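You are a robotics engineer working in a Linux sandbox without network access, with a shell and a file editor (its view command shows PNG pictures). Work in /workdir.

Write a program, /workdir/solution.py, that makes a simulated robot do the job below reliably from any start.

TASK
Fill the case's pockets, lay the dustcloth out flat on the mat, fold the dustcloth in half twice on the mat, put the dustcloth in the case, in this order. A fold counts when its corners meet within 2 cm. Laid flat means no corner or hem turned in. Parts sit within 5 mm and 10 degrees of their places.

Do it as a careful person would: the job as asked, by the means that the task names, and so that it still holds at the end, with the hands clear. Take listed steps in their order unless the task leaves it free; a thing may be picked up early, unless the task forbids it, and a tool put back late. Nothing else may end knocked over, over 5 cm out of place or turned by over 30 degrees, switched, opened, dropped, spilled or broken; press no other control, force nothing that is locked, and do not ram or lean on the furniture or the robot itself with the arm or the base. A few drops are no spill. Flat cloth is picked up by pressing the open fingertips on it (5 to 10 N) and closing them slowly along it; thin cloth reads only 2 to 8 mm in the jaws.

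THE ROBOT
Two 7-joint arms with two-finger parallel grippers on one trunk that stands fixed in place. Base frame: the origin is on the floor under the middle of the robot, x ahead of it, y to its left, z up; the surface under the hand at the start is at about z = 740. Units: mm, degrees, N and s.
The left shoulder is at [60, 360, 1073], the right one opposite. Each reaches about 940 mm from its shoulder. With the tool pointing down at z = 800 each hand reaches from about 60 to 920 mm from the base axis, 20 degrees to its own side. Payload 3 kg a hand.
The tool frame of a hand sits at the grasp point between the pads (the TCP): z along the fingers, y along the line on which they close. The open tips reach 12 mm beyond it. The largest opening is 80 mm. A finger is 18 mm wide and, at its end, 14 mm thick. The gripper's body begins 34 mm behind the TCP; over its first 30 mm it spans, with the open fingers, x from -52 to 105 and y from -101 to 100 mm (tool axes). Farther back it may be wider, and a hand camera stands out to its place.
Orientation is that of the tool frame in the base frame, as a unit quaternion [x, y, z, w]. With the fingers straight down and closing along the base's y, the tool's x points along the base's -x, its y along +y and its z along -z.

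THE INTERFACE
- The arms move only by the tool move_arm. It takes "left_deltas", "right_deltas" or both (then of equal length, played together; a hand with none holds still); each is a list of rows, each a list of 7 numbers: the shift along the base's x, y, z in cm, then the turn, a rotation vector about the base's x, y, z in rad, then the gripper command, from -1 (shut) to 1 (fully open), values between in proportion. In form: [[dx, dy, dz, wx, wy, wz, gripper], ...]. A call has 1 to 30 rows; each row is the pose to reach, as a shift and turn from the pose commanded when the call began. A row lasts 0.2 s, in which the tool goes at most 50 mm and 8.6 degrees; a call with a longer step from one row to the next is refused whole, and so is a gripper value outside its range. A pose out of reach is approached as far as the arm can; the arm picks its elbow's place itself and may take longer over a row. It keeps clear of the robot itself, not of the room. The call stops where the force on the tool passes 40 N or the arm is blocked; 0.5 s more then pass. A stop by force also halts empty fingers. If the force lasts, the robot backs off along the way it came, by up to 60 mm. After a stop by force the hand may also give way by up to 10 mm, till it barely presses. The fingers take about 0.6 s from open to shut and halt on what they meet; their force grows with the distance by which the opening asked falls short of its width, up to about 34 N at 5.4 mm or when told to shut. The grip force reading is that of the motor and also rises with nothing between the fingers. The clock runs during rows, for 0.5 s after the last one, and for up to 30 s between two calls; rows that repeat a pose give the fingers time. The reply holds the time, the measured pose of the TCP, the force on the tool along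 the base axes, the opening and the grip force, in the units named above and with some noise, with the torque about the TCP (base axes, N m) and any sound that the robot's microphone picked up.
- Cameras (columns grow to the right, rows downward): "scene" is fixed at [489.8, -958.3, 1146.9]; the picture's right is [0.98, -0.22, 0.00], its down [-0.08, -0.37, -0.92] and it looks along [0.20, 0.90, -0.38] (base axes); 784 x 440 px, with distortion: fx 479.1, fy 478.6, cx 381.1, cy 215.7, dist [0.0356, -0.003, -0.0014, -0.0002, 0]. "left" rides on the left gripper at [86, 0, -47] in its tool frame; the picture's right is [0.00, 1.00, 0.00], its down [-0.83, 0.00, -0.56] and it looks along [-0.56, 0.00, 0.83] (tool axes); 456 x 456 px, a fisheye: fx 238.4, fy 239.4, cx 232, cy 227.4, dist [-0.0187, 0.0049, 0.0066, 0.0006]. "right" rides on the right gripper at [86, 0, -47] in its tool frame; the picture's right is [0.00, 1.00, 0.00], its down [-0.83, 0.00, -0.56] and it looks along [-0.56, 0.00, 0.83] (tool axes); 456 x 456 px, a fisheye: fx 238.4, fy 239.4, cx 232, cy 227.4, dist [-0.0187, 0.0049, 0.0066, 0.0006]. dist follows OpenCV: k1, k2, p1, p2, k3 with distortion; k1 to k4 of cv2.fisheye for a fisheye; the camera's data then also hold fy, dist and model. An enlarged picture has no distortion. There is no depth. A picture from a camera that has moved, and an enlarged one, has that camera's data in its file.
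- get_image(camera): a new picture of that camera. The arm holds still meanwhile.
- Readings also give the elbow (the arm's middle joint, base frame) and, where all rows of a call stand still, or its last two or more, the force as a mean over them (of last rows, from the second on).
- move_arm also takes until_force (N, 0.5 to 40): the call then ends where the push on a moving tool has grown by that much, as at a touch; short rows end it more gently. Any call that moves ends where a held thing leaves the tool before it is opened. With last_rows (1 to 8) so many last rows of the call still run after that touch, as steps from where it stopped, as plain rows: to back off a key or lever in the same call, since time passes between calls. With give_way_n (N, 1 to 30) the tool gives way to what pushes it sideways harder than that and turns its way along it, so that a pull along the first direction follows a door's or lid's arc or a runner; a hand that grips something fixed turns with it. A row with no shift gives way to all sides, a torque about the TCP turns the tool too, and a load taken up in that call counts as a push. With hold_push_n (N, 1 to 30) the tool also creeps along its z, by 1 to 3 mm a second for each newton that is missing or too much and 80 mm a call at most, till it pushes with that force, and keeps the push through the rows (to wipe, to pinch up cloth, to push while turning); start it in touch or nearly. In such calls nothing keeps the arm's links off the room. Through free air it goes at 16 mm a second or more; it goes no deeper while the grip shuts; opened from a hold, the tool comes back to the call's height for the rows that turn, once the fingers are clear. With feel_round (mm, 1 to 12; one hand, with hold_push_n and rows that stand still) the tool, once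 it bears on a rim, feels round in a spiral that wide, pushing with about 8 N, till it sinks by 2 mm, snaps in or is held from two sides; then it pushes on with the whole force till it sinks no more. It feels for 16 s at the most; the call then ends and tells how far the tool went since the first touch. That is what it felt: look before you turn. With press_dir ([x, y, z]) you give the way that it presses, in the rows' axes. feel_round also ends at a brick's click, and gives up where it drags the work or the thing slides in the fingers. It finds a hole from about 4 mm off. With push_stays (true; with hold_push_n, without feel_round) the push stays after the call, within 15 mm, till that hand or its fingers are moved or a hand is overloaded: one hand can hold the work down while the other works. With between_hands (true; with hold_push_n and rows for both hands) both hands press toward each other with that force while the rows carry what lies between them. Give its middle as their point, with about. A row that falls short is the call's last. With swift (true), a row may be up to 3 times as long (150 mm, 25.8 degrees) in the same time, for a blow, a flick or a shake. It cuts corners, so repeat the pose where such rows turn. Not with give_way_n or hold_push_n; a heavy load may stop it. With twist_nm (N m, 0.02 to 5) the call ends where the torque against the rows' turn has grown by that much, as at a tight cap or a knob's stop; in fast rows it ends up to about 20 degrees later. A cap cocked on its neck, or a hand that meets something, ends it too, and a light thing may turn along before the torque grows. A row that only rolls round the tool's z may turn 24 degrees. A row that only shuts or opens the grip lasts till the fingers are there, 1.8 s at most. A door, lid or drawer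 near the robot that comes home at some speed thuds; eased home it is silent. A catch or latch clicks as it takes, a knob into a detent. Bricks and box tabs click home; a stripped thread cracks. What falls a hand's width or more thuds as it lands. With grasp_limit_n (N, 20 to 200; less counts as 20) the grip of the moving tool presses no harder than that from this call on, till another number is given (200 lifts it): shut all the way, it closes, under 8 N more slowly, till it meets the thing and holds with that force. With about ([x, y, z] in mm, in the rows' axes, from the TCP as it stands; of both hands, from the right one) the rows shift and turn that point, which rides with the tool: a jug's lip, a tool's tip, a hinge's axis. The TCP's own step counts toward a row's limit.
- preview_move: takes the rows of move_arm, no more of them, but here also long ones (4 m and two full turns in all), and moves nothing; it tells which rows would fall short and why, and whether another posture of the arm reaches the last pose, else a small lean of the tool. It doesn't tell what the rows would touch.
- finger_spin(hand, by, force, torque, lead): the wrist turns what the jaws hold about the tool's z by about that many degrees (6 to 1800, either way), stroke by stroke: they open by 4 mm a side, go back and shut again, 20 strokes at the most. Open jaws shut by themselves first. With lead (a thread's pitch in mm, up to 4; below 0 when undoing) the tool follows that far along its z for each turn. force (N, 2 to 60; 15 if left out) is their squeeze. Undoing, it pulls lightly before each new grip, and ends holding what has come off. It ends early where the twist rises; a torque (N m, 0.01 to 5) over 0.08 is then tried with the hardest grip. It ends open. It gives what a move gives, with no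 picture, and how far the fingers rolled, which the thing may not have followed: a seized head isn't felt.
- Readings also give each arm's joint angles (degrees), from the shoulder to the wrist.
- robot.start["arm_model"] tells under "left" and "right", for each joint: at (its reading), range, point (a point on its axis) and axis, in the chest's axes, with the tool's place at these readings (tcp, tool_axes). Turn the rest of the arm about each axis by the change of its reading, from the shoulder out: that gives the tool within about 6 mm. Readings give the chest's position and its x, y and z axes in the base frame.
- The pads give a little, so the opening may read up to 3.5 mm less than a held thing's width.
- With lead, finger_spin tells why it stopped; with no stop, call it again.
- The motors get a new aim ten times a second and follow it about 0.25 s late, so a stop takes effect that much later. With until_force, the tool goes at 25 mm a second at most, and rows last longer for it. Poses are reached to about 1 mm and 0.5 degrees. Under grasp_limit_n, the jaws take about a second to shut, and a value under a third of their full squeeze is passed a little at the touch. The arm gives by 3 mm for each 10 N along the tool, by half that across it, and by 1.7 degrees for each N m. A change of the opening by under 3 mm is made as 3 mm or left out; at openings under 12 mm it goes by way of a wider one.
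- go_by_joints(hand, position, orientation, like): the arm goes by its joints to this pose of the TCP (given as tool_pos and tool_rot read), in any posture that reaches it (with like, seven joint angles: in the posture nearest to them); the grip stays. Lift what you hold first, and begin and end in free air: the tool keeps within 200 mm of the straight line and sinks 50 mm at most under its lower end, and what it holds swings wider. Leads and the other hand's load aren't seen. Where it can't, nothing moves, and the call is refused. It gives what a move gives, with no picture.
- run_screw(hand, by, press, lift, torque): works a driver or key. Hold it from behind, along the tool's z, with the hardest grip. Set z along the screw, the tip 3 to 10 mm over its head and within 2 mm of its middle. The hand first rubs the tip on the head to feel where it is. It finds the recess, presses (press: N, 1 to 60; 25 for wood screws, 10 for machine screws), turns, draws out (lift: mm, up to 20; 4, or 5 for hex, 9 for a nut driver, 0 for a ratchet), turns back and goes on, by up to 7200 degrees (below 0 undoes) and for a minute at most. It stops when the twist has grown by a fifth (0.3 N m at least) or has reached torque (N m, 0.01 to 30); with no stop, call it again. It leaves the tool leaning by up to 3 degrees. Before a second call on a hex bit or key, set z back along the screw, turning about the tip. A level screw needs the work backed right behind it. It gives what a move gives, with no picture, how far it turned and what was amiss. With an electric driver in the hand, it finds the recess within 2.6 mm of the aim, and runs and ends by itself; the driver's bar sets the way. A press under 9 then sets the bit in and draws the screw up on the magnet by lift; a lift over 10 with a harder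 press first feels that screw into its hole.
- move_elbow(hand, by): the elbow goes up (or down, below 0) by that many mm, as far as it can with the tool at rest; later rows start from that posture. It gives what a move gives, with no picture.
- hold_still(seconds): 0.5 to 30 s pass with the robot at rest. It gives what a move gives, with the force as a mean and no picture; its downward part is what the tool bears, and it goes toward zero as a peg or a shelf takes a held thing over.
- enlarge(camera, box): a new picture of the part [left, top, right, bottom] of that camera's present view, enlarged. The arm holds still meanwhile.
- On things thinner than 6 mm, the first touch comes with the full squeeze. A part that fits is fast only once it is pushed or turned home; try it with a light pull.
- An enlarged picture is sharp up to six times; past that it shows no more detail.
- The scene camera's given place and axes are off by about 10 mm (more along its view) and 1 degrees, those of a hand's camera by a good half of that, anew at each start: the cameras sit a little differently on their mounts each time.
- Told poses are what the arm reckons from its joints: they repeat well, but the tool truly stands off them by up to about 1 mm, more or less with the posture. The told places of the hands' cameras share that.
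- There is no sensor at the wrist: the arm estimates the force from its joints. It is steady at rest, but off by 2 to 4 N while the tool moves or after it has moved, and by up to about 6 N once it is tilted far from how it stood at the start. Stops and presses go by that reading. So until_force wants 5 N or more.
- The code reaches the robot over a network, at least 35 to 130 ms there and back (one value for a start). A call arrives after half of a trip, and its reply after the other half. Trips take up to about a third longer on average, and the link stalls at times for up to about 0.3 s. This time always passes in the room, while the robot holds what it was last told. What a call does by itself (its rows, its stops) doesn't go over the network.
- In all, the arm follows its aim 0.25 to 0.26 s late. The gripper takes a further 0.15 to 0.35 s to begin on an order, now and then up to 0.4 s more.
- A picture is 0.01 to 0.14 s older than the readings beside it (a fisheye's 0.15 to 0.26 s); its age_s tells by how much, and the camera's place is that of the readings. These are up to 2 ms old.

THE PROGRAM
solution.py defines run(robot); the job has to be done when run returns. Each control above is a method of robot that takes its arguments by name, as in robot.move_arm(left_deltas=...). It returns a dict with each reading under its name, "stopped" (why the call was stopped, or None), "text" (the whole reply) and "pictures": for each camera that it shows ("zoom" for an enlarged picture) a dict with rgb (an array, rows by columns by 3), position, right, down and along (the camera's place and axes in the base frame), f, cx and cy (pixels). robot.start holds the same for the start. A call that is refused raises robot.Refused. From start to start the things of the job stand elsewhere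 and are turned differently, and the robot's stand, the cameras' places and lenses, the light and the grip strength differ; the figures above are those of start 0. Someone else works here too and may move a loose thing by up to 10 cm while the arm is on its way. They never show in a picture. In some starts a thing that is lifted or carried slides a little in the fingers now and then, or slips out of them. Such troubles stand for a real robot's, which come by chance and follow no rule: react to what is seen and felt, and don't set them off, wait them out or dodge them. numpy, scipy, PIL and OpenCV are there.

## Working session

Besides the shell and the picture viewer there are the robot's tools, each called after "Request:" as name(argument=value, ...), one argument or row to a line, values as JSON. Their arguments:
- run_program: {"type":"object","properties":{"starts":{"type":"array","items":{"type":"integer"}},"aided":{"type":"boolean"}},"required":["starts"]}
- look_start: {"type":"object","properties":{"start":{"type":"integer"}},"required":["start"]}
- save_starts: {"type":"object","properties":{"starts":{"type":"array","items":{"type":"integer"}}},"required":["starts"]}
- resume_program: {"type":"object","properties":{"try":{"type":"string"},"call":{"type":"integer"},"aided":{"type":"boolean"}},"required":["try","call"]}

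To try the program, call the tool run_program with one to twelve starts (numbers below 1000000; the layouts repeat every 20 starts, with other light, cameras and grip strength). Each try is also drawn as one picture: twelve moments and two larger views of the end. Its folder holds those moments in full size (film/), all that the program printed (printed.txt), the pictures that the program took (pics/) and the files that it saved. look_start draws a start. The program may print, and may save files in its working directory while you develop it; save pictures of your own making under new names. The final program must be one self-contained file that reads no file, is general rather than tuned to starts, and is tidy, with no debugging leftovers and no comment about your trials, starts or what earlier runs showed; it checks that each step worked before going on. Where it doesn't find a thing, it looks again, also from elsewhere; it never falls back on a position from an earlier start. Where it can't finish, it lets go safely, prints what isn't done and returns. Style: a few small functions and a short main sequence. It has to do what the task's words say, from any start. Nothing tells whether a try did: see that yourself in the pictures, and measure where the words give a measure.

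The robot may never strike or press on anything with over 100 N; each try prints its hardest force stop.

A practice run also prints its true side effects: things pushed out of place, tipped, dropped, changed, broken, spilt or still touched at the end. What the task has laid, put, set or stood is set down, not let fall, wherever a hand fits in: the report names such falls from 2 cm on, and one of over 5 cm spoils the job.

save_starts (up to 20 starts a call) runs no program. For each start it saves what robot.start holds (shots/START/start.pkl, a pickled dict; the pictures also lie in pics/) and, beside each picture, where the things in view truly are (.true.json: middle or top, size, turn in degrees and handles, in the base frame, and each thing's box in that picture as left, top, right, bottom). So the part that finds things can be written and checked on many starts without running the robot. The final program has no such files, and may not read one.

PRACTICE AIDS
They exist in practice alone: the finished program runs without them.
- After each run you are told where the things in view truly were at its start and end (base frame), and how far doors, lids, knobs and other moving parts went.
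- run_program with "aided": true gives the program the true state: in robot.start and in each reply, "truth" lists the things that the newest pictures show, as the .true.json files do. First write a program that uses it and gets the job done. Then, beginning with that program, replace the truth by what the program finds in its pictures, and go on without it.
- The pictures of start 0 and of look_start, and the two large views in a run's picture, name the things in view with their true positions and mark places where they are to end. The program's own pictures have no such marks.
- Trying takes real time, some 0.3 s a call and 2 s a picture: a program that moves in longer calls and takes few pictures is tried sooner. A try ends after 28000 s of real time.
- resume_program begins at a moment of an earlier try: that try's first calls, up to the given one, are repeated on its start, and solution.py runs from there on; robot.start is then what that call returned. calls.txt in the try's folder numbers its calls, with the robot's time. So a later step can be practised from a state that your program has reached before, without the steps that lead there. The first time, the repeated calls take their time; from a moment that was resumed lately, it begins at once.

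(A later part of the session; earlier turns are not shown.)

```bash
cd /workdir; cat dev/src/40_parts.py dev/src/45_hold.py
```

```text
# ---------------------------------------------------------------- planning the parts' moves

@dataclass
class Transfer:
    """How a hand takes a part and where it lets go: held is the part's pose in the tool frame."""
    part: Part
    hand: Hand
    held: Pose
    target: Pose = None
    fills: bool = False

    @cached_property
    def width(self):
        return np.ptp(self.held(self.part.body)[:, 1])

    @property
    def holds(self):
        return self.hand.opening == 0 and self.width - 8 < self.hand.reading("width") < self.width + 3

    def opening(self, play):
        return min(self.width + play, FULL_OPENING)

    def waypoint(self, pose, rise=0.0):
        tool = pose * self.held.inverse()
        return self.hand.waypoint(tool.at + rise * UP, attitude_of(tool.rot))


def grips(part, pose):
    """The tool poses from which the part can be gripped where it stands or lies."""
    at = pose(part.grip_height * UP)
    if is_upright(pose):
        facings = pose.yaw + np.arange(0, 360, 15 if part.is_round else 90)
        return [Pose(at, tool_turn((facing, lean, 0))) for lean in (20, 30, 10, 0, 40) for facing in facings]
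    at[2] = max(at[2] + 3, pose(part.body)[:, 2].min() + 20)
    return [Pose(at + abs(roll) / 4 * UP, tool_turn((bearing(pose.rot.apply(-UP)) + way, lean, roll)))
            for lean in (50, 35, 20, 0, -20) for way in (0, 180) for roll in ((0, 15, -15, 28, -28) if lean < 50 else (0,))]


def seat_depth(part):
    return 35 if part is DRIVER else POCKET_DEPTH


def seat(bench, part, yaw=0):
    return bench.pocket(part) * Pose(-seat_depth(part) * UP, turn(yaw))


def plan_transfer(bench, hand, part, pose, targets, may_drop=0.0):
    """The handiest way to take the part to one of the target poses without touching anything else, or None."""
    def strain(tool):
        facing, lean, roll = attitude_of(tool.rot)
        return abs(wrap(facing - bearing(tool.at - hand.shoulder) - 15 * hand.side)) / 3 + abs(lean - 20) + 5 * abs(roll)

    def possible(tool, opening, slack):
        return (hand.reaches(tool.at, attitude_of(tool.rot), stretch)
                and bench.overlap(heights, tool(hand_points(opening))) <= slack)

    for margin, slack, stretch in (15, 0, 0), (15, may_drop, 0), (6, may_drop, 10):
        heights = bench.heights(margin, without=part)
        for grip in sorted(grips(part, pose), key=strain):
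            transfer = Transfer(part, hand, grip.inverse() * pose)
            if possible(grip, transfer.opening(22), 0):
                for transfer.target in sorted(targets, key=lambda target: strain(target * transfer.held.inverse())):
                    if possible(transfer.target * transfer.held.inverse(), transfer.opening(12), slack):
                        return transfer
    return None


def plan_filling(bench, part, pose=None):
    step = 5 if part is DRIVER else 15 if part.is_round else 180
    transfer = plan_transfer(bench, bench.rig.right, part, pose or bench.parts[part],
                             [seat(bench, part, yaw) for yaw in range(0, 360, step)], 8)
    if transfer:
        transfer.fills = True
    return transfer


def resting(part, rot, spot):
    body = rot.apply(part.body)
    return Pose(spot - vec(body.mean(0)[:2], body[:, 2].min()), rot)


def plan_shift(bench, part):
    """A move of the part to an open spot on the mat: if possible so that it can go to its pocket from there, or else
    so that it lies better to hand."""
    def crowding(spot):
        nearest = min([norm(other.at - spot) for other in bench.parts.values() if other is not pose], default=140)
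        return norm(spot - bench.mat([-50, -60, 0])) + 4 * max(140 - nearest, 0)

    pose, heights = bench.parts[part], bench.heights(24, without=part)
    turned = [] if is_upright(pose) else [turn(way - bearing(pose.rot.apply(-UP))) * pose.rot for way in (-45, -20, -70, -110)]
    upright = [turn(yaw) for yaw in range(0, 360, 15) if part.is_round or abs(wrap(yaw, 180)) < 35]
    for rots in [turned] if part is DRIVER else [upright, turned]:
        for spot in sorted(bench.mat(lattice(range(-120, 61, 30), range(-160, 150, 30), [0])), key=crowding)[:12]:
            targets = [resting(part, rot, spot) for rot in rots]
            targets = [target for target in targets if bench.overlap(heights, target(part.body)) < 2]
            for hand in bench.rig.hands[::-1] if targets else ():
                transfer = plan_transfer(bench, hand, part, pose, targets)
                if transfer:
                    return transfer
    return None


def plan_move(bench, loose):
    """The next move: into a pocket, or else to a better place. The wax stick waits, as it would be in the box's way."""
    found = [part for part in loose if part in bench.parts]
    due = [part for part in found if part is not WAX or BOX not in found]
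    handy = [part for part in due if bench.floor(bench.parts[part].at) < bench.foam_z]
    for part in handy:
        if transfer := plan_filling(bench, part):
            return transfer
    for part in sorted(found, key=lambda part: bench.shifts.count(part)):
        if transfer := plan_shift(bench, part):
            return transfer
    return None


# ---------------------------------------------------------------- filling the pockets

def over(hand, point, attitude):
    """The waypoint that has the camera straight above a point."""
    attitude = attitude[0], max(attitude[1], 10), 0
    return hand.waypoint(point + 150 * UP - tool_turn(attitude).apply(LENS), attitude)


def surroundings(points, margin=14):
    return np.vstack([points + margin * way for way in COMPASS[::9]])


def locate_parts(bench, parts):
    """Looks for the parts on the mat, and from further places, the case among them, as long as any is missing."""
    missing, hand = list(parts), bench.rig.right
    spots = [bench.mat([-40, 0, 0]), bench.mat([-110, 130, 0]), bench.case([30, 40, 40]),
             *bench.mat([[-110, -130, 0], [60, 130, 0], [60, -130, 0]]), bench.case([0, -140, 0])]
    for spot in spots:
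        view = survey(bench, hand, spot)
        for part in list(missing):
            pose = find_part(view, part, bench.floor)
            if pose and view.clear(pose(part.body)).all():
                bench.parts[part] = pose
                missing.remove(part)
        if not missing:
            break
    for part in missing:
        bench.parts.pop(part, None)


def locate_case(bench, attitude=(-10, 12, 0), load=NO_LOAD, without=None):
    hand = bench.rig.right
    bench.travel(hand, hand.gazing(bench.case.at + [60, 0, 0], 380, attitude), load, without)
    bench.place_case(find_case(hand.look()) or bench.case)


def locate_pocket(bench, part, attitude, load=NO_LOAD):
    """Looks straight down into the part's pocket and puts the case's known place right by it."""
    hand, without = bench.rig.right, part if len(load) else None
    for _ in range(3):
        expected = bench.pocket(part)
        bench.travel(hand, over(hand, expected.at, attitude), load, without)
        pocket = find_pocket(hand.look(surroundings(expected(part.pocket), 20)), part, expected)
        if pocket:
            bench.place_case(pocket * Pose(-vec(part.pocket_at, CASE_SIZE[2]), turn(0)))
            if norm(pocket.at - expected.at) < 8:
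                return
        else:
            locate_case(bench, attitude, load, without)
    raise Mishap(f"the pocket for the {part.name} was not found")


def is_seated(bench, part):
    hand, place = bench.rig.right, seat(bench, part)
    bench.travel(hand, over(hand, bench.pocket(part).at + 20 * UP, (-10, 25)))
    pose = find_part(hand.look(surroundings(place(part.body))), part, lambda _: place.at[2], place.at, seated=True)
    say("seated?", part.name, pose and pose.at - place.at, truth(part.name) and (truth(part.name)["centre"], truth(part.name)["tilt"]))
    if pose and norm(pose.at - place.at) < 4.5:
        bench.parts[part] = pose
        return True
    return False


def look_closely(bench, transfer):
    """Finds the part from straight above. Gives the transfer as planned anew for that pose."""
    part, hand = transfer.part, transfer.hand
    pose = bench.parts[part]
    middle = pose(part.shape.mean(0))
    bench.travel(hand, over(hand, middle, transfer.waypoint(pose)[3:6]))
    seen = find_part(hand.look(surroundings(pose(part.body))), part, bench.floor, middle)
    if seen and norm((seen(part.shape.mean(0)) - middle)[:2]) < 14:
        bench.parts[part] = seen
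        anew = plan_filling(bench, part) if transfer.fills else None
        anew = anew or plan_shift(bench, part)
        if anew and anew.hand is hand:
            return anew
    raise Mishap(f"the {part.name} is not where it seemed")


def take(bench, transfer):
    hand, part, pose = transfer.hand, transfer.part, bench.parts[transfer.part]
    grip = transfer.waypoint(pose)
    say("take", part.name, pose.at, truth(part.name) and truth(part.name)["centre"], grip)
    bench.travel(hand, vec(grip[:6], transfer.opening(22)))
    if not (hand.go(grip[:3], grip[3:6], until_force=12) and hand.go(grip[:3], grip[3:6])):
        raise Mishap(f"the fingers met something at the {part.name}")
    bench.rig.play({hand: [hand.toward(opening=0)] * 3})
    transfer.held = hand.pose.inverse() * pose
    transfer.held.at[1] -= transfer.held(part.shape.mean(0))[1]
    say("gripped", hand.reading("width"), transfer.width, hand.pose.at - grip[:3], hand.reading("contact_force"))
    if not transfer.holds:
        raise Slip(f"the {part.name} is not in the hand")


def let_go(hand, opening):
    hand.rig.move({hand: [hand.toward(opening=opening)] * 3 + [hand.toward(hand.pose.at + 45 * UP, opening=opening)]}, speed=20)


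def set_down(bench, transfer, target):
    hand, part, goal = transfer.hand, transfer.part, transfer.waypoint(target, -1)
    bench.travel(hand, goal, transfer.held(part.body), without=part)
    hand.go(goal[:3], goal[3:6], until_force=6)
    let_go(hand, transfer.opening(12))
    bench.parts[part] = target


def insert(bench, transfer):
    """Lowers the held part into its pocket, feeling for it if it meets the rim, and lets go."""
    def depth():
        return bench.foam_z - (hand.pose * transfer.held).at[2]

    hand, part, rig = transfer.hand, transfer.part, bench.rig
    yaw, load = transfer.target.yaw - bench.case.yaw, transfer.held(part.body)
    if part is not DRIVER:
        locate_pocket(bench, part, transfer.waypoint(transfer.target)[3:6], load)
    place = seat(bench, part, yaw)
    above, goal = transfer.waypoint(place, seat_depth(part) + 5), transfer.waypoint(place)
    hull = (place * transfer.held.inverse())(hand_points(transfer.opening(12)))
    goal[2] += max(bench.overlap(bench.heights(6, part), hull), 0)
    bench.travel(hand, raised(above, 18), load, without=part)
    if not hand.go(above[:3], above[3:6], until_force=10):
        raise Mishap(f"the {part.name} met something over its pocket")
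    if not transfer.holds:
        raise Slip(f"the {part.name} is not in the hand")
    hand.go(above[:3], above[3:6])
    hand.go(goal[:3], goal[3:6], until_force=8)
    say("insert", part.name, "depth", depth(), "aimed", seat_depth(part) - (goal[2] - transfer.waypoint(place)[2]), hand.pose.at - goal[:3], hand.reading("contact_force"), goal)
    if depth() < 3.5:
        rig.play({hand: [hand.toward()] * 2}, hold_push_n=8, feel_round=5, press_dir=[0, 0, -1])
        hand.go(vec(hand.pose.at[:2], goal[2]), until_force=8)
        say("felt", hand.pose.at - goal[:3], depth())
    if depth() < 3.5:
        raise Mishap(f"the {part.name} would not go in")
    let_go(hand, transfer.opening(12))
    bench.parts[part] = place


def free_hand(bench, transfer):
    """After a mishap: stands a part that is still held back where it was, and lifts the open hand."""
    hand = transfer.hand
    with suppress(Mishap):
        if transfer.holds:
            set_down(bench, transfer, bench.parts[transfer.part])
            return
    with suppress(Mishap):
        let_go(hand, max(hand.opening, transfer.opening(22)))


def move_part(bench, transfer):
    """Carries a transfer out; whether the part has come to rest in its pocket remains to be seen."""
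    rig, part = bench.rig, transfer.part
    say("plan", part.name, transfer.fills, transfer.hand.name, transfer.waypoint(bench.parts[part]), transfer.waypoint(transfer.target))
    try:
        if transfer.fills and part is DRIVER:
            locate_pocket(bench, part, (-10, 25))
        if transfer.hand is rig.left:
            bench.travel(rig.right, parking(rig.right))
        transfer = look_closely(bench, transfer)
        take(bench, transfer)
        if transfer.fills:
            insert(bench, transfer)
        else:
            bench.shifts.append(part)
            set_down(bench, transfer, transfer.target)
    except Mishap as mishap:
        say("mishap", mishap)
        free_hand(bench, transfer)
    if transfer.hand is rig.left:
        bench.travel(rig.left, parking(rig.left))


def fill_pockets(bench):
    def by_pocket(part):
        return part in bench.parts and norm((bench.parts[part].at - bench.pocket(part).at)[:2]) < 12

    bench.travel(bench.rig.left, parking(bench.rig.left))
    loose = list(PARTS)
    for _ in range(26):
        with suppress(Mishap):
            loose = [part for part in loose if not (by_pocket(part) and is_seated(bench, part))]
            if not loose:
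                return
            locate_parts(bench, loose)
            loose = [part for part in loose if not (by_pocket(part) and is_seated(bench, part))]
            transfer = plan_move(bench, loose)
            if transfer:
                move_part(bench, transfer)
    raise Trouble("not in its pocket: " + ", ".join(part.name for part in loose))
# ---------------------------------------------------------------- holding the cloth

HOVER_Z, PINCH_OPENING = 860.0, 44.0


@dataclass
class Pinch:
    """Where and how the fingers are set on the cloth, or astride it; a wider second try moves that place inward."""
    at: np.ndarray
    attitude: tuple
    inward: np.ndarray = 0.0
    astride: bool = False

    def waypoint(self, hand, opening=PINCH_OPENING):
        at = self.at + self.inward * (opening - PINCH_OPENING) / 2
        return standing(hand, vec(at[:2], TABLE_Z), self.attitude, opening)


def pressing(push):
    return {"hold_push_n": push, "press_dir": [0, 0, -1]} if push else {}


def has_cloth(hand):
    return hand.opening == 0 and hand.reading("width") > 0.6


def with_tips_at(hand, point, attitude):
    return hand.waypoint(point - tool_turn(attitude).apply(12 * UP), attitude, 0)


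def standing(hand, point, attitude, opening):
    """The waypoint that has the fingertips' lowest edge on a point."""
    return hand.waypoint(point - tool_turn(attitude).apply([-9 * np.sign(attitude[1]), 0, 12]), attitude, opening)


def outward(hand):
    return vec(90 * hand.side, 0, 0)


def aside(hand):
    return hand.waypoint(vec(565, 350 * hand.side, 1030), (60 * hand.side, 0, 0))


def hover(rig, goals):
    """Takes empty hands up, across and down to their waypoints."""
    def lifted(waypoint):
        return raised(waypoint, max(HOVER_Z - waypoint[2], 0))

    for hand in goals:
        hand.mend_posture()
    rig.move({hand: [lifted(hand.here), lifted(goal), goal] for hand, goal in goals.items()})


def together(*stations):
    """The paths of both hands through stations that each give a waypoint for either hand."""
    return {hand: [station[hand] for station in stations] for hand in stations[0]}


def shut_slowly(rig, hands, push, drift=0.0):
    """Shuts the fingers while they press on the cloth, or only skim the bench if there is no push, and lifts them a little."""
    def rows(hand, width):
        return [hand.toward(hand.pose.at + drift * min(step, width) / 2 + (0 if push else 0.3) * UP,
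                            opening=max(width - step, 0) * (width > 12)) for step in steps]

    for _ in range(5):
        steps = vec(0, 0, 0, np.arange(0, max(hand.reading("width") for hand in hands) + 8, 4))
        try:
            rig.play({hand: rows(hand, hand.reading("width")) for hand in hands}, **pressing(push))
            break
        except Mishap as mishap:
            push *= isinstance(mishap, Slip)
    with suppress(Slip):
        rig.play({hand: [hand.toward(hand.pose.at + z * UP, opening=0) for z in (5, 10, 15, 20)] for hand in hands})
    say("shut", push, *[(hand.name, float(hand.reading("width"))) for hand in hands])


def pinch(rig, pinches):
    """Pinches the cloth with hands that are already over their places, and again more widely where one gets none."""
    for opening in PINCH_OPENING, 54, 64:
        goals = {hand: place.waypoint(hand, opening) for hand, place in pinches.items() if not has_cloth(hand)}
        rig.move({hand: [raised(goal, 22)] * 3 + [raised(goal, 10)] for hand, goal in goals.items()}, speed=15)
        skims = {hand: pinches[hand].astride and opening == PINCH_OPENING for hand in goals}
        for astride in set(skims.values()):
            hands = [hand for hand in goals if skims[hand] == astride]
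            rig.move({hand: [raised(goals[hand], -2)] for hand in hands}, speed=1.5, until_force=6)
            say("touch", astride, *[hand.pose.at[2] - goals[hand][2] for hand in hands])
            shut_slowly(rig, hands, 0 if astride else 9)
        if all(map(has_cloth, pinches)):
            return
    raise Mishap("the cloth would not be pinched")


def plan_pinch(bench, hand, at, way, inward):
    """A pinch with the camera side toward a compass direction, or as near to it as reach and room allow, or None."""
    heights = bench.heights(6)
    for twist in 0, 20, -20, 180, 40, -40, 160, 200, 140, 220:
        pads = np.array([Pose(at, turn(way + twist))(lattice([-6, 0, 6], [24 * side, 30 * side], [0])) for side in (1, -1)])
        for lean in 0, 12, 24, -15:
            place = Pinch(at, (way + twist, lean, 0), inward, bench.cloth.covers(pads).mean(1).max() < 0.3)
            low = raised(place.waypoint(hand), 6)
            on_table = pads[..., 0].min() > bench.edge_x + 3 and at[1] < bench.wall_y - 130
            if on_table and hand.reaches(low[:3], low[3:6], 5) and bench.overlap(heights, hull_at(low)) <= 0:
                return place
    return None


def tip_pinch(bench, hand, tip):
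    inward = -heading(tip.way)
    return plan_pinch(bench, hand, tip.at + 31 * inward, tip.way, inward)


def grasp(rig, pinches):
    say("grasp", *[(hand.name, vec(place.at[:2], place.attitude[:2]).round()) for hand, place in pinches.items()])
    hover(rig, {hand: raised(place.waypoint(hand), 60) for hand, place in pinches.items()})
    pinch(rig, pinches)


def release(rig, hands, away=(0, 0, 15), opening=40):
    """Opens the fingers, draws them off the cloth and lifts them."""
    rig.move({hand: [hand.toward(opening=opening)] * 3 + [hand.toward(hand.pose.at + away + z * UP, opening=opening) for z in (0, 60)]
              for hand in hands}, speed=12)


def put_down(bench):
    """After a mishap: clears the free hands away, and lets what the others still hold down on the mat."""
    rig = bench.rig
    holders = [hand for hand in rig.hands if has_cloth(hand)]
    for hand in set(rig.hands) - set(holders):
        with suppress(Mishap):
            back = [-40 * (hand.pose.at[0] < bench.edge_x), 0, 10]
            rig.move({hand: [hand.toward(opening=50)] * 3 + [hand.toward(hand.pose.at + back, opening=50)]})
        with suppress(Mishap):
            hover(rig, {hand: aside(hand)})
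    if any(hand.pose.at[2] > 800 or hand.pose.at[0] < bench.edge_x + 15 for hand in holders):
        shift = vec(690, bench.lane, 0) - np.mean([hand.pose.at for hand in holders], 0)
        with suppress(Mishap):
            rig.move({hand: [hand.toward(vec(hand.pose.at[:2], max(hand.pose.at[2], 900)))] +
                      [hand.toward(vec((hand.pose.at + shift)[:2] + [x, 0], z)) for x, z in ((60, 980), (-70, 790))]
                      for hand in holders}, speed=20)
    if holders:
        with suppress(Mishap):
            release(rig, holders)
```

```bash
cd /workdir; cat dev/src/50_sight.py dev/src/60_flat.py
```

```text
# ---------------------------------------------------------------- seeing the cloth

SHORT_SIDE, LONG_SIDE, STRIPE_INSET = 293.0, 350.0, 6.0
cloth_yellow = tinted(46, 30, 0.11)


@dataclass(eq=False)
class Tip:
    """A point where the cloth's outline juts out, the direction in which it points, and how like a corner it looks."""
    at: np.ndarray
    way: float
    likeness: float


class Cloth:
    """The cloth as one picture shows it, taken as lying at the plan's level."""

    def __init__(self, view, plan, outline_px):
        self.view, self.plan = view, plan
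        self.mask = cv2.fillPoly(np.zeros(plan.shape, np.uint8), [outline_px], 1)
        ring = plan.world(np.vstack([outline_px, outline_px[:1]]))
        run = vec(0, np.cumsum(norm(np.diff(ring, axis=0))))
        self.outline = np.transpose([np.interp(np.arange(0, run[-1], 2.0), run, axis) for axis in ring.T])
        self.area = self.mask.sum() * plan.cell ** 2
        self.middle = plan.world(np.argwhere(self.mask).mean(0)[::-1])

    def covers(self, points):
        return self.plan.read(self.mask, points) > 0

    def farthest(self, way):
        return self.outline[np.argmax(self.outline @ heading(way))]

    @cached_property
    def stripes(self):
        """Where the plan shows the darker stripe that runs along the hems, from 0 to 1."""
        rgb = cv2.GaussianBlur(self.view.sample(self.plan.points) / self.view.grey, (0, 0), 0.7)
        pale = np.where(grown(rgb[..., 0] > 0, -3), rgb[..., 2] / np.maximum(rgb[..., 0], 1e-3), 0)
        return np.clip((cv2.morphologyEx(pale, cv2.MORPH_BLACKHAT, disc(4)) - 0.04) / 0.05, 0, 1) * self.mask

    @cached_property
    def tips(self):
        ahead, behind = (unit(np.roll(self.outline, step, 0) - self.outline) for step in (-18, 18))
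        inward = unit(ahead + behind)
        sharpness = np.where(self.covers(self.outline + 6 * inward), (ahead * behind).sum(1), -1)
        hemmed = self.plan.read(cv2.dilate(self.stripes, disc(9)), self.outline)
        hemmed = np.min([np.mean([np.roll(hemmed, side * step) for step in range(6, 24)], 0) for side in (1, -1)], 0)
        sharpest = (sharpness == maximum_filter1d(sharpness, 21, mode="wrap")) & (sharpness > -0.8)
        return [Tip(self.outline[i], bearing(-inward[i]), hemmed[i] - abs(sharpness[i]) / 2) for i in np.flatnonzero(sharpest)]

    def hem_between(self, one, other):
        """The share of the way between two tips along which the hem's stripe can be followed, and that course."""
        along, steps = unit(other.at - one.at), np.arange(15, norm(other.at - one.at) - 15, 2.0)
        offsets = np.arange(-34.0, 35)
        band = one.at + steps[:, None, None] * along + offsets[:, None] * np.cross(UP, along)
        stripe = self.plan.read(self.stripes, band)
        totals = [np.where(np.abs(offsets) < 18, stripe[0], -np.inf)]
        for row in stripe[1:]:
            totals.append(row + maximum_filter1d(totals[-1], 3))
        course = [np.argmax(np.where(np.abs(offsets) < 18, totals[-1], -np.inf))]
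        for total in totals[-2::-1]:
            course.append(np.argmax(np.where(np.abs(offsets - offsets[course[-1]]) < 2, total, -np.inf)))
        return totals[-1][course[0]] / len(steps), band[np.arange(len(steps)), course[::-1]]

    def fit(self, size):
        """The pose of the rectangle of this size (along x, along y) that fits the outline best, and the widest gap."""
        def gaps(x, points):
            return (np.abs(Pose(self.middle + vec(x[:2], 0), turn(x[2])).inverse()(points)[:, :2]) - vec(size) / 2).max(1)

        best = min((least_squares(gaps, [0, 0, yaw], args=(self.outline[::3],), loss="soft_l1") for yaw in (0, -40, 40, 80)),
                   key=lambda fit: fit.cost).x
        pose = Pose(self.middle + vec(best[:2], 0), turn(wrap(best[2], 180)))
        return pose, np.abs(gaps(best, self.outline)).max()

    def corner(self, way):
        """The middle of the corner that points in a compass direction, and how broadly its tip is cut off."""
        depth = self.outline @ heading(way)
        tip = self.outline[depth > depth.max() - 4]
        return tip.mean(0), np.ptp(tip @ heading(way + 90)) - 8

    def stagger(self, way):
        """How far the uppermost layer's corner lies back from the outline's corner that points in a compass direction."""
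        corner, _ = self.corner(way)
        nearby, setbacks = self.outline[norm(self.outline - corner) < 35], []
        depths, steps = np.arange(50.0), np.arange(20, 100, 2.0)
        for along, inward in permutations(-heading(vec(way + 45, way - 45))):
            start = (nearby @ along).min() * along + (nearby @ inward).min() * inward
            across = depths[:, None, None] + np.linspace(-0.3, 0.3, 31)[:, None] * steps
            share = self.plan.read(self.stripes, start + steps[:, None] * along + across[..., None] * inward).mean(2).max(1)
            stripes = depths[(share == maximum_filter1d(share, 7)) & (share > 0.55)]
            setbacks.append(stripes.max(initial=STRIPE_INSET) - STRIPE_INSET)
        say("stagger", vec(setbacks))
        return norm(setbacks)


def out_of_sight(bench, view, plan, other_hand):
    """The part of a plan where other yellow things may show: the leaflet, the wall, the pockets and the other hand."""
    pockets = bench.case(block(135, 250, 95) + [107, 0, 0])
    hidden = (plan.points[..., 0] > bench.mat.at[0] + 205) | (plan.points[..., 1] > bench.wall_y)
    for points in pockets, other_hand.pose(hand_points(0)):
        hidden |= plan.footprint(view.cast(points, plan.origin[2]))
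    return hidden


def find_cloth(bench, view, plan, other_hand):
    """The largest yellow patch, with those parts of it that the light has bleached; or None."""
    red, shown = np.float32(view.sample(plan.points)[..., 0]), ~out_of_sight(bench, view, plan, other_hand)
    yellow = cloth_yellow(*view.colours(plan)) & shown
    if yellow.sum() * plan.cell ** 2 < 3000:
        return None
    on_table = shown & (red > 0) & (plan.points[..., 0] > bench.edge_x + 3)
    bright, dull = np.percentile(red[yellow], 90), np.percentile(vec(red[on_table & ~yellow], 0), 40)
    bleached = on_table & (red > max(0.8 * bright, 1.15 * dull)) & ~table_green(*view.colours(plan))
    patch = yellow & (red > 0.35 * bright) | bleached
    brighter_side = 2 * red > cv2.dilate(red, disc(4)) + cv2.erode(red, disc(4))
    found = blobs(grown(patch, -3) | patch & brighter_side, least=5000 / plan.cell ** 2)
    return Cloth(view, plan, max(found, key=cv2.contourArea)) if found else None


def see_cloth(bench, near):
    """Looks for the cloth from above with a free hand, first near the given point and then elsewhere."""
    rig, spots = bench.rig, [near] + [bench.mat.at + [-30, y, 0] for y in (0, 300, -330, 150, -150)]
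    for _ in range(9):
        spot = vec(np.clip(spots.pop(0)[:2], [660, bench.case.at[1]], [770, bench.wall_y - 220]), bench.mat.at[2] + 1)
        hand = rig.left if has_cloth(rig.right) or (spot[1] > 140 and not has_cloth(rig.left)) else rig.right
        other, plan = rig.other(hand), Plan(spot, 290, 380, 1.0)
        goals = {hand: hand.gazing(spot, 380, (0, 20, 0)), other: aside(other)}
        hover(rig, {hand: vec(goal[:6], FULL_OPENING) for hand, goal in goals.items() if not has_cloth(hand)})
        view = hand.look()
        cloth = find_cloth(bench, view, plan, other)
        if cloth and (has_cloth(other) or abs(cloth.middle[1] - spot[1]) < 110 or not spots or norm(cloth.middle - near) < 30):
            view = hand.look(surroundings(cloth.outline, 20))
            bench.cloth = find_cloth(bench, view, plan, other) or cloth
            say("cloth", bench.cloth.middle, round(bench.cloth.area / 1025), tcloth() and (tcloth()[0].astype(int).tolist(), tcloth()[1], tgaps()))
            return bench.cloth
        if cloth:
            near = cloth.middle
            spots.insert(0, near)
        if not spots:
            break
    raise Trouble("the dustcloth was not found")
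# ---------------------------------------------------------------- laying the cloth flat

def trail(bench, hand):
    """Lifts the cloth clear with one hand and draws it out along the table, so that a corner trails last."""
    rig, side = bench.rig, hand.side
    start, end = bench.lane - 150 * side, bench.lane + (350 if side > 0 else -200)
    hanging = tipped(outward(hand), 30, -45 * side)
    hover(rig, {rig.other(hand): aside(rig.other(hand))})
    rig.move({hand: [hand.toward(hand.pose.at + 120 * UP), hand.waypoint(vec(660, start + 200 * side, 1210), hanging),
                     hand.waypoint(vec(670, start, 1195), hanging)]}, speed=30)
    rig.rest(0.5)
    rig.move({hand: [hand.waypoint(vec(670, end, 785), outward(hand))]}, speed=25)


def abreast(bench, spacing, x, z):
    """Both hands side by side across the lane, leaning forward as far as that reach needs."""
    return {hand: hand.waypoint(vec(x, bench.lane + hand.side * spacing / 2, z),
                                tipped(outward(hand) + [0, 8, 0], np.clip((x - 740) / 4.5, 0, 28), 0)) for hand in bench.rig.hands}


def stretch(bench, x, z):
    """Lifts the cloth with both hands and draws them apart till it is taut. Gives their spacing."""
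    rig = bench.rig
    spacing = norm(rig.left.pose.at - rig.right.pose.at) - 10
    rig.move(together({hand: hand.toward(hand.pose.at + 50 * UP) for hand in rig.hands},
                      abreast(bench, spacing, 690, 940), abreast(bench, spacing, x, z)), speed=24)
    rig.move(together(abreast(bench, 470, x, z)), speed=2.5, until_force=6)
    rig.rest(0.5)
    say("stretch", spacing + 10, norm(rig.left.pose.at - rig.right.pose.at), rig.left.reading("width"), rig.right.reading("width"))
    if not all(map(has_cloth, rig.hands)):
        raise Slip("the cloth slipped as it was stretched")
    return norm(rig.left.pose.at - rig.right.pose.at) - 4


def pinch_any(bench, tips, hands):
    """Pinches the first of the tips that one of the hands can get at. Gives that hand."""
    for tip in tips:
        for hand in hands:
            place = tip_pinch(bench, hand, tip)
            if place:
                if len(hands) > 1:
                    hover(bench.rig, {bench.rig.other(hand): aside(bench.rig.other(hand))})
                grasp(bench.rig, {hand: place})
                return hand
    raise Mishap("no tip of the cloth is in reach")


def open_by_diagonal(bench, cloth):
    """Gets hold of two opposite corners and lays the cloth down doubled, so that all four corners show."""
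    rig, tips = bench.rig, sorted(cloth.tips, key=lambda tip: -tip.likeness)
    for enough in 395, 375, 350:
        hand = pinch_any(bench, tips, rig.hands)
        trail(bench, hand)
        cloth = see_cloth(bench, vec(700, bench.lane - 20 * hand.side, 0))
        tips = sorted(cloth.tips, key=lambda tip: -norm(tip.at - hand.pose.at) - 20 * tip.likeness)
        say("tail", *[vec(tip.at[:2], tip.way, norm((tip.at - hand.pose.at)[:2]), tip.likeness) for tip in tips[:2]])
        if tips and norm((tips[0].at - hand.pose.at)[:2]) > enough:
            pinch_any(bench, tips[:1], [rig.other(hand)])
            spacing = stretch(bench, 850, 1010)
            rig.move(together(abreast(bench, spacing, 860, 960), abreast(bench, spacing, 600, 765)), speed=18)
            release(rig, rig.hands)
            return
        release(rig, [hand])


def corner_pinch(bench, hand, cloth, tip, along, inward):
    """A pinch across the hem at a corner that lies open, or else None."""
    for inset in 11, 18:
        start, way = tip.at + inset * along, bearing(-along)
        if cloth.covers(start - 4 * along + np.arange(12, 66, 6)[:, None] * inward).all():
            place = plan_pinch(bench, hand, start + 31 * inward, way, inward)
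            return place if place and abs(place.attitude[0] - way) < 25 else None
    return None


def plan_hem(bench, cloth):
    """The best pinches at the ends of a long hem that lies on top, and whether both ends lie open; or None."""
    plans = []
    for ends in combinations(sorted(cloth.tips, key=lambda tip: -tip.at[1]), 2):
        span = ends[0].at - ends[1].at
        if 298 < norm(span) < 370 and span[1] > 0.55 * norm(span):
            share, course = cloth.hem_between(*ends)
            across = np.cross(UP, unit(span))
            across *= np.sign(cloth.covers(course + 30 * across).mean() - cloth.covers(course - 30 * across).mean() + 1e-3)
            pinches, open_ends = {}, 0
            for hand, tip, stripe in zip(bench.rig.hands, ends, (course, course[::-1])):
                along = unit(stripe[25] - stripe[3])
                inward = np.cross(UP, along) * np.sign(np.cross(UP, along) @ across)
                place = corner_pinch(bench, hand, cloth, tip, along, inward)
                pinches[hand], open_ends = place or tip_pinch(bench, hand, tip), open_ends + bool(place)
            say("hem", ends[0].at[:2], ends[1].at[:2], round(float(share), 2), norm(span), open_ends, all(pinches.values()))
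            if share > 0.7 and all(pinches.values()):
                merit = 3 * share + 0.2 * open_ends + norm(span) / 150 - course[:, 0].mean() / 600
                plans.append((merit, pinches, open_ends == 2 and norm(span) > 325))
    return max(plans, key=lambda plan: plan[0])[1:] if plans else None


def plan_stroke(bench, hand, spots, rise):
    """The path on which the shut fingertips go through the spots, that much over the mat or the table; or None."""
    heights, on_mat = bench.heights(10), (vec(MAT_SIZE) / 2 - np.abs(bench.mat.inverse()(spots)[:, :2])).min(1)
    spots = np.c_[spots[:, :2], np.interp(on_mat, [0, 12], [TABLE_Z, bench.mat.at[2]]) + rise]
    for facing, lean in product((0, 20, -15, 40, 70), (22, 10, 28, 35)):
        path = [standing(hand, spot, (facing * hand.side, lean, 0), 0) for spot in spots]
        if all(hand.reaches(w[:3], w[3:6], 14, may_flip=False) and bench.overlap(heights, hull_at(w)) < 5 for w in path[::-1]):
            return path
    return None


def stroke(rig, paths):
    if not all(paths.values()):
        raise Mishap("the cloth's corners are out of reach")
    say("stroke", *[vec(path[0][:2], path[-1][:2], path[0][3:5]).round() for path in paths.values()])
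    hover(rig, {hand: raised(path[0], 14) for hand, path in paths.items()})
    rig.move({hand: path[:1] * 2 for hand, path in paths.items()}, speed=2)
    say("press", rig.left.reading("contact_force"), rig.right.reading("contact_force"))
    rig.move({hand: path + path[-1:] for hand, path in paths.items()}, speed=8)
    rig.move({hand: [raised(path[-1], 30)] for hand, path in paths.items()}, speed=10)


def slide(bench, corners, goals, end):
    """Presses on the left and right corner of the near (-1) or far (1) hem and draws these as far toward their goals as
    reach allows."""
    def track(hand, corner, goal):
        offsets = [(18 if end < 0 else -8, -inset * hand.side, 0) for inset in (20 if end < 0 else 11, 24, 36, 48, 62)]
        return next(filter(None, (plan_stroke(bench, hand, np.linspace(corner, goal, 12) + offset, -1.5) for offset in offsets)), None)

    for share in 1, 0.9, 0.75, 0.5:
        paths = {hand: track(hand, at, at + share * (goal - at)) for hand, at, goal in zip(bench.rig.hands, corners, goals)}
        if all(paths.values()):
            break
    stroke(bench.rig, paths)


def dog_ears(cloth, pose):
    """The corners of the spread cloth that are turned in: for each its direction, and the middle and length of its crease."""
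    corners = [(way, *cloth.corner(way)) for way in pose.yaw + vec(45, 135, -135, -45)]
    say("corners", vec([corner[2] for corner in corners]))
    return [corner for corner in corners if corner[2] > 12]


def brush_out(bench, way, middle, length):
    """Skims outward over a turned-in corner and presses it down."""
    hand = bench.rig.left if way > 0 else bench.rig.right
    spots = middle + np.linspace(-length / 2 - 28, length / 4, 12)[:, None] * heading(way)
    stroke(bench.rig, {hand: plan_stroke(bench, hand, spots, vec([2.3] * 11, -1))})


def hem_corners(pose, end):
    """The left and the right corner of the flat cloth's near (-1) or far (1) hem."""
    return pose([[end * SHORT_SIDE / 2, side * LONG_SIDE / 2, 0] for side in (1, -1)])


def slide_flat(bench, pose, goal):
    """Draws the flat cloth to a new pose by the hem that leads."""
    end = 1 if goal.at[0] > pose.at[0] else -1
    slide(bench, hem_corners(pose, end), hem_corners(goal, end), end)


def flat_place(bench):
    return Pose(vec(bench.mat.at[0] - 18, bench.lane, bench.mat.at[2]), turn(0))


def lay_by_hem(bench, pinches, neat):
    """Hangs the cloth from a long hem and lays it down. Held neatly, it is let go with that hem hanging over the table's
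    edge, where the pinched creases fall open, and is then drawn back onto the mat. Otherwise the free hem is laid nearest."""
    rig, edge = bench.rig, bench.edge_x
    grasp(rig, pinches)
    spacing = stretch(bench, 820 if neat else edge + 40, 1065)
    if neat and spacing > 305:
        rig.move(together(*[abreast(bench, spacing, x, z) for x, z in ((820, 1020), (edge + 5, 790), (edge - 45, 755))]), speed=20)
        release(rig, rig.hands, (-20, 0, 30), 50)
        cloth = see_cloth(bench, flat_place(bench).at)
        slide(bench, [cloth.farthest(45), cloth.farthest(-45)], hem_corners(flat_place(bench), 1), 1)
    else:
        rig.move(together(*[abreast(bench, spacing, x, z) for x, z in ((edge + 10, 1018), (edge + 305, 780))]), speed=20)
        release(rig, rig.hands)


def lay_flat(bench):
    """Works on the cloth till it lies flat and square on the mat. Gives its pose."""
    brushed = False
    for _ in range(16):
        cloth = see_cloth(bench, bench.cloth.middle if bench.cloth else bench.mat.at + [-30, 300, 0])
        pose, gap = cloth.fit((SHORT_SIDE, LONG_SIDE))
        spread, ears = gap < 20 and abs(pose.yaw) < 25, dog_ears(cloth, pose)
        over_mat = (np.abs(bench.mat.inverse()(cloth.outline)[:, :2]) - vec(MAT_SIZE) / 2).max()
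        say("flat?", gap, pose.at, pose.yaw, over_mat)
        brushed = spread and bool(ears) and not brushed
        try:
            if brushed:
                for ear in ears:
                    brush_out(bench, *ear)
            elif spread and gap < 10 and not ears:
                if over_mat < 2:
                    return pose
                slide_flat(bench, pose, flat_place(bench))
            elif hem := plan_hem(bench, cloth):
                lay_by_hem(bench, *hem)
            else:
                open_by_diagonal(bench, cloth)
        except Mishap as mishap:
            say("mishap", mishap)
            put_down(bench)
    raise Trouble("the dustcloth could not be laid flat")
```

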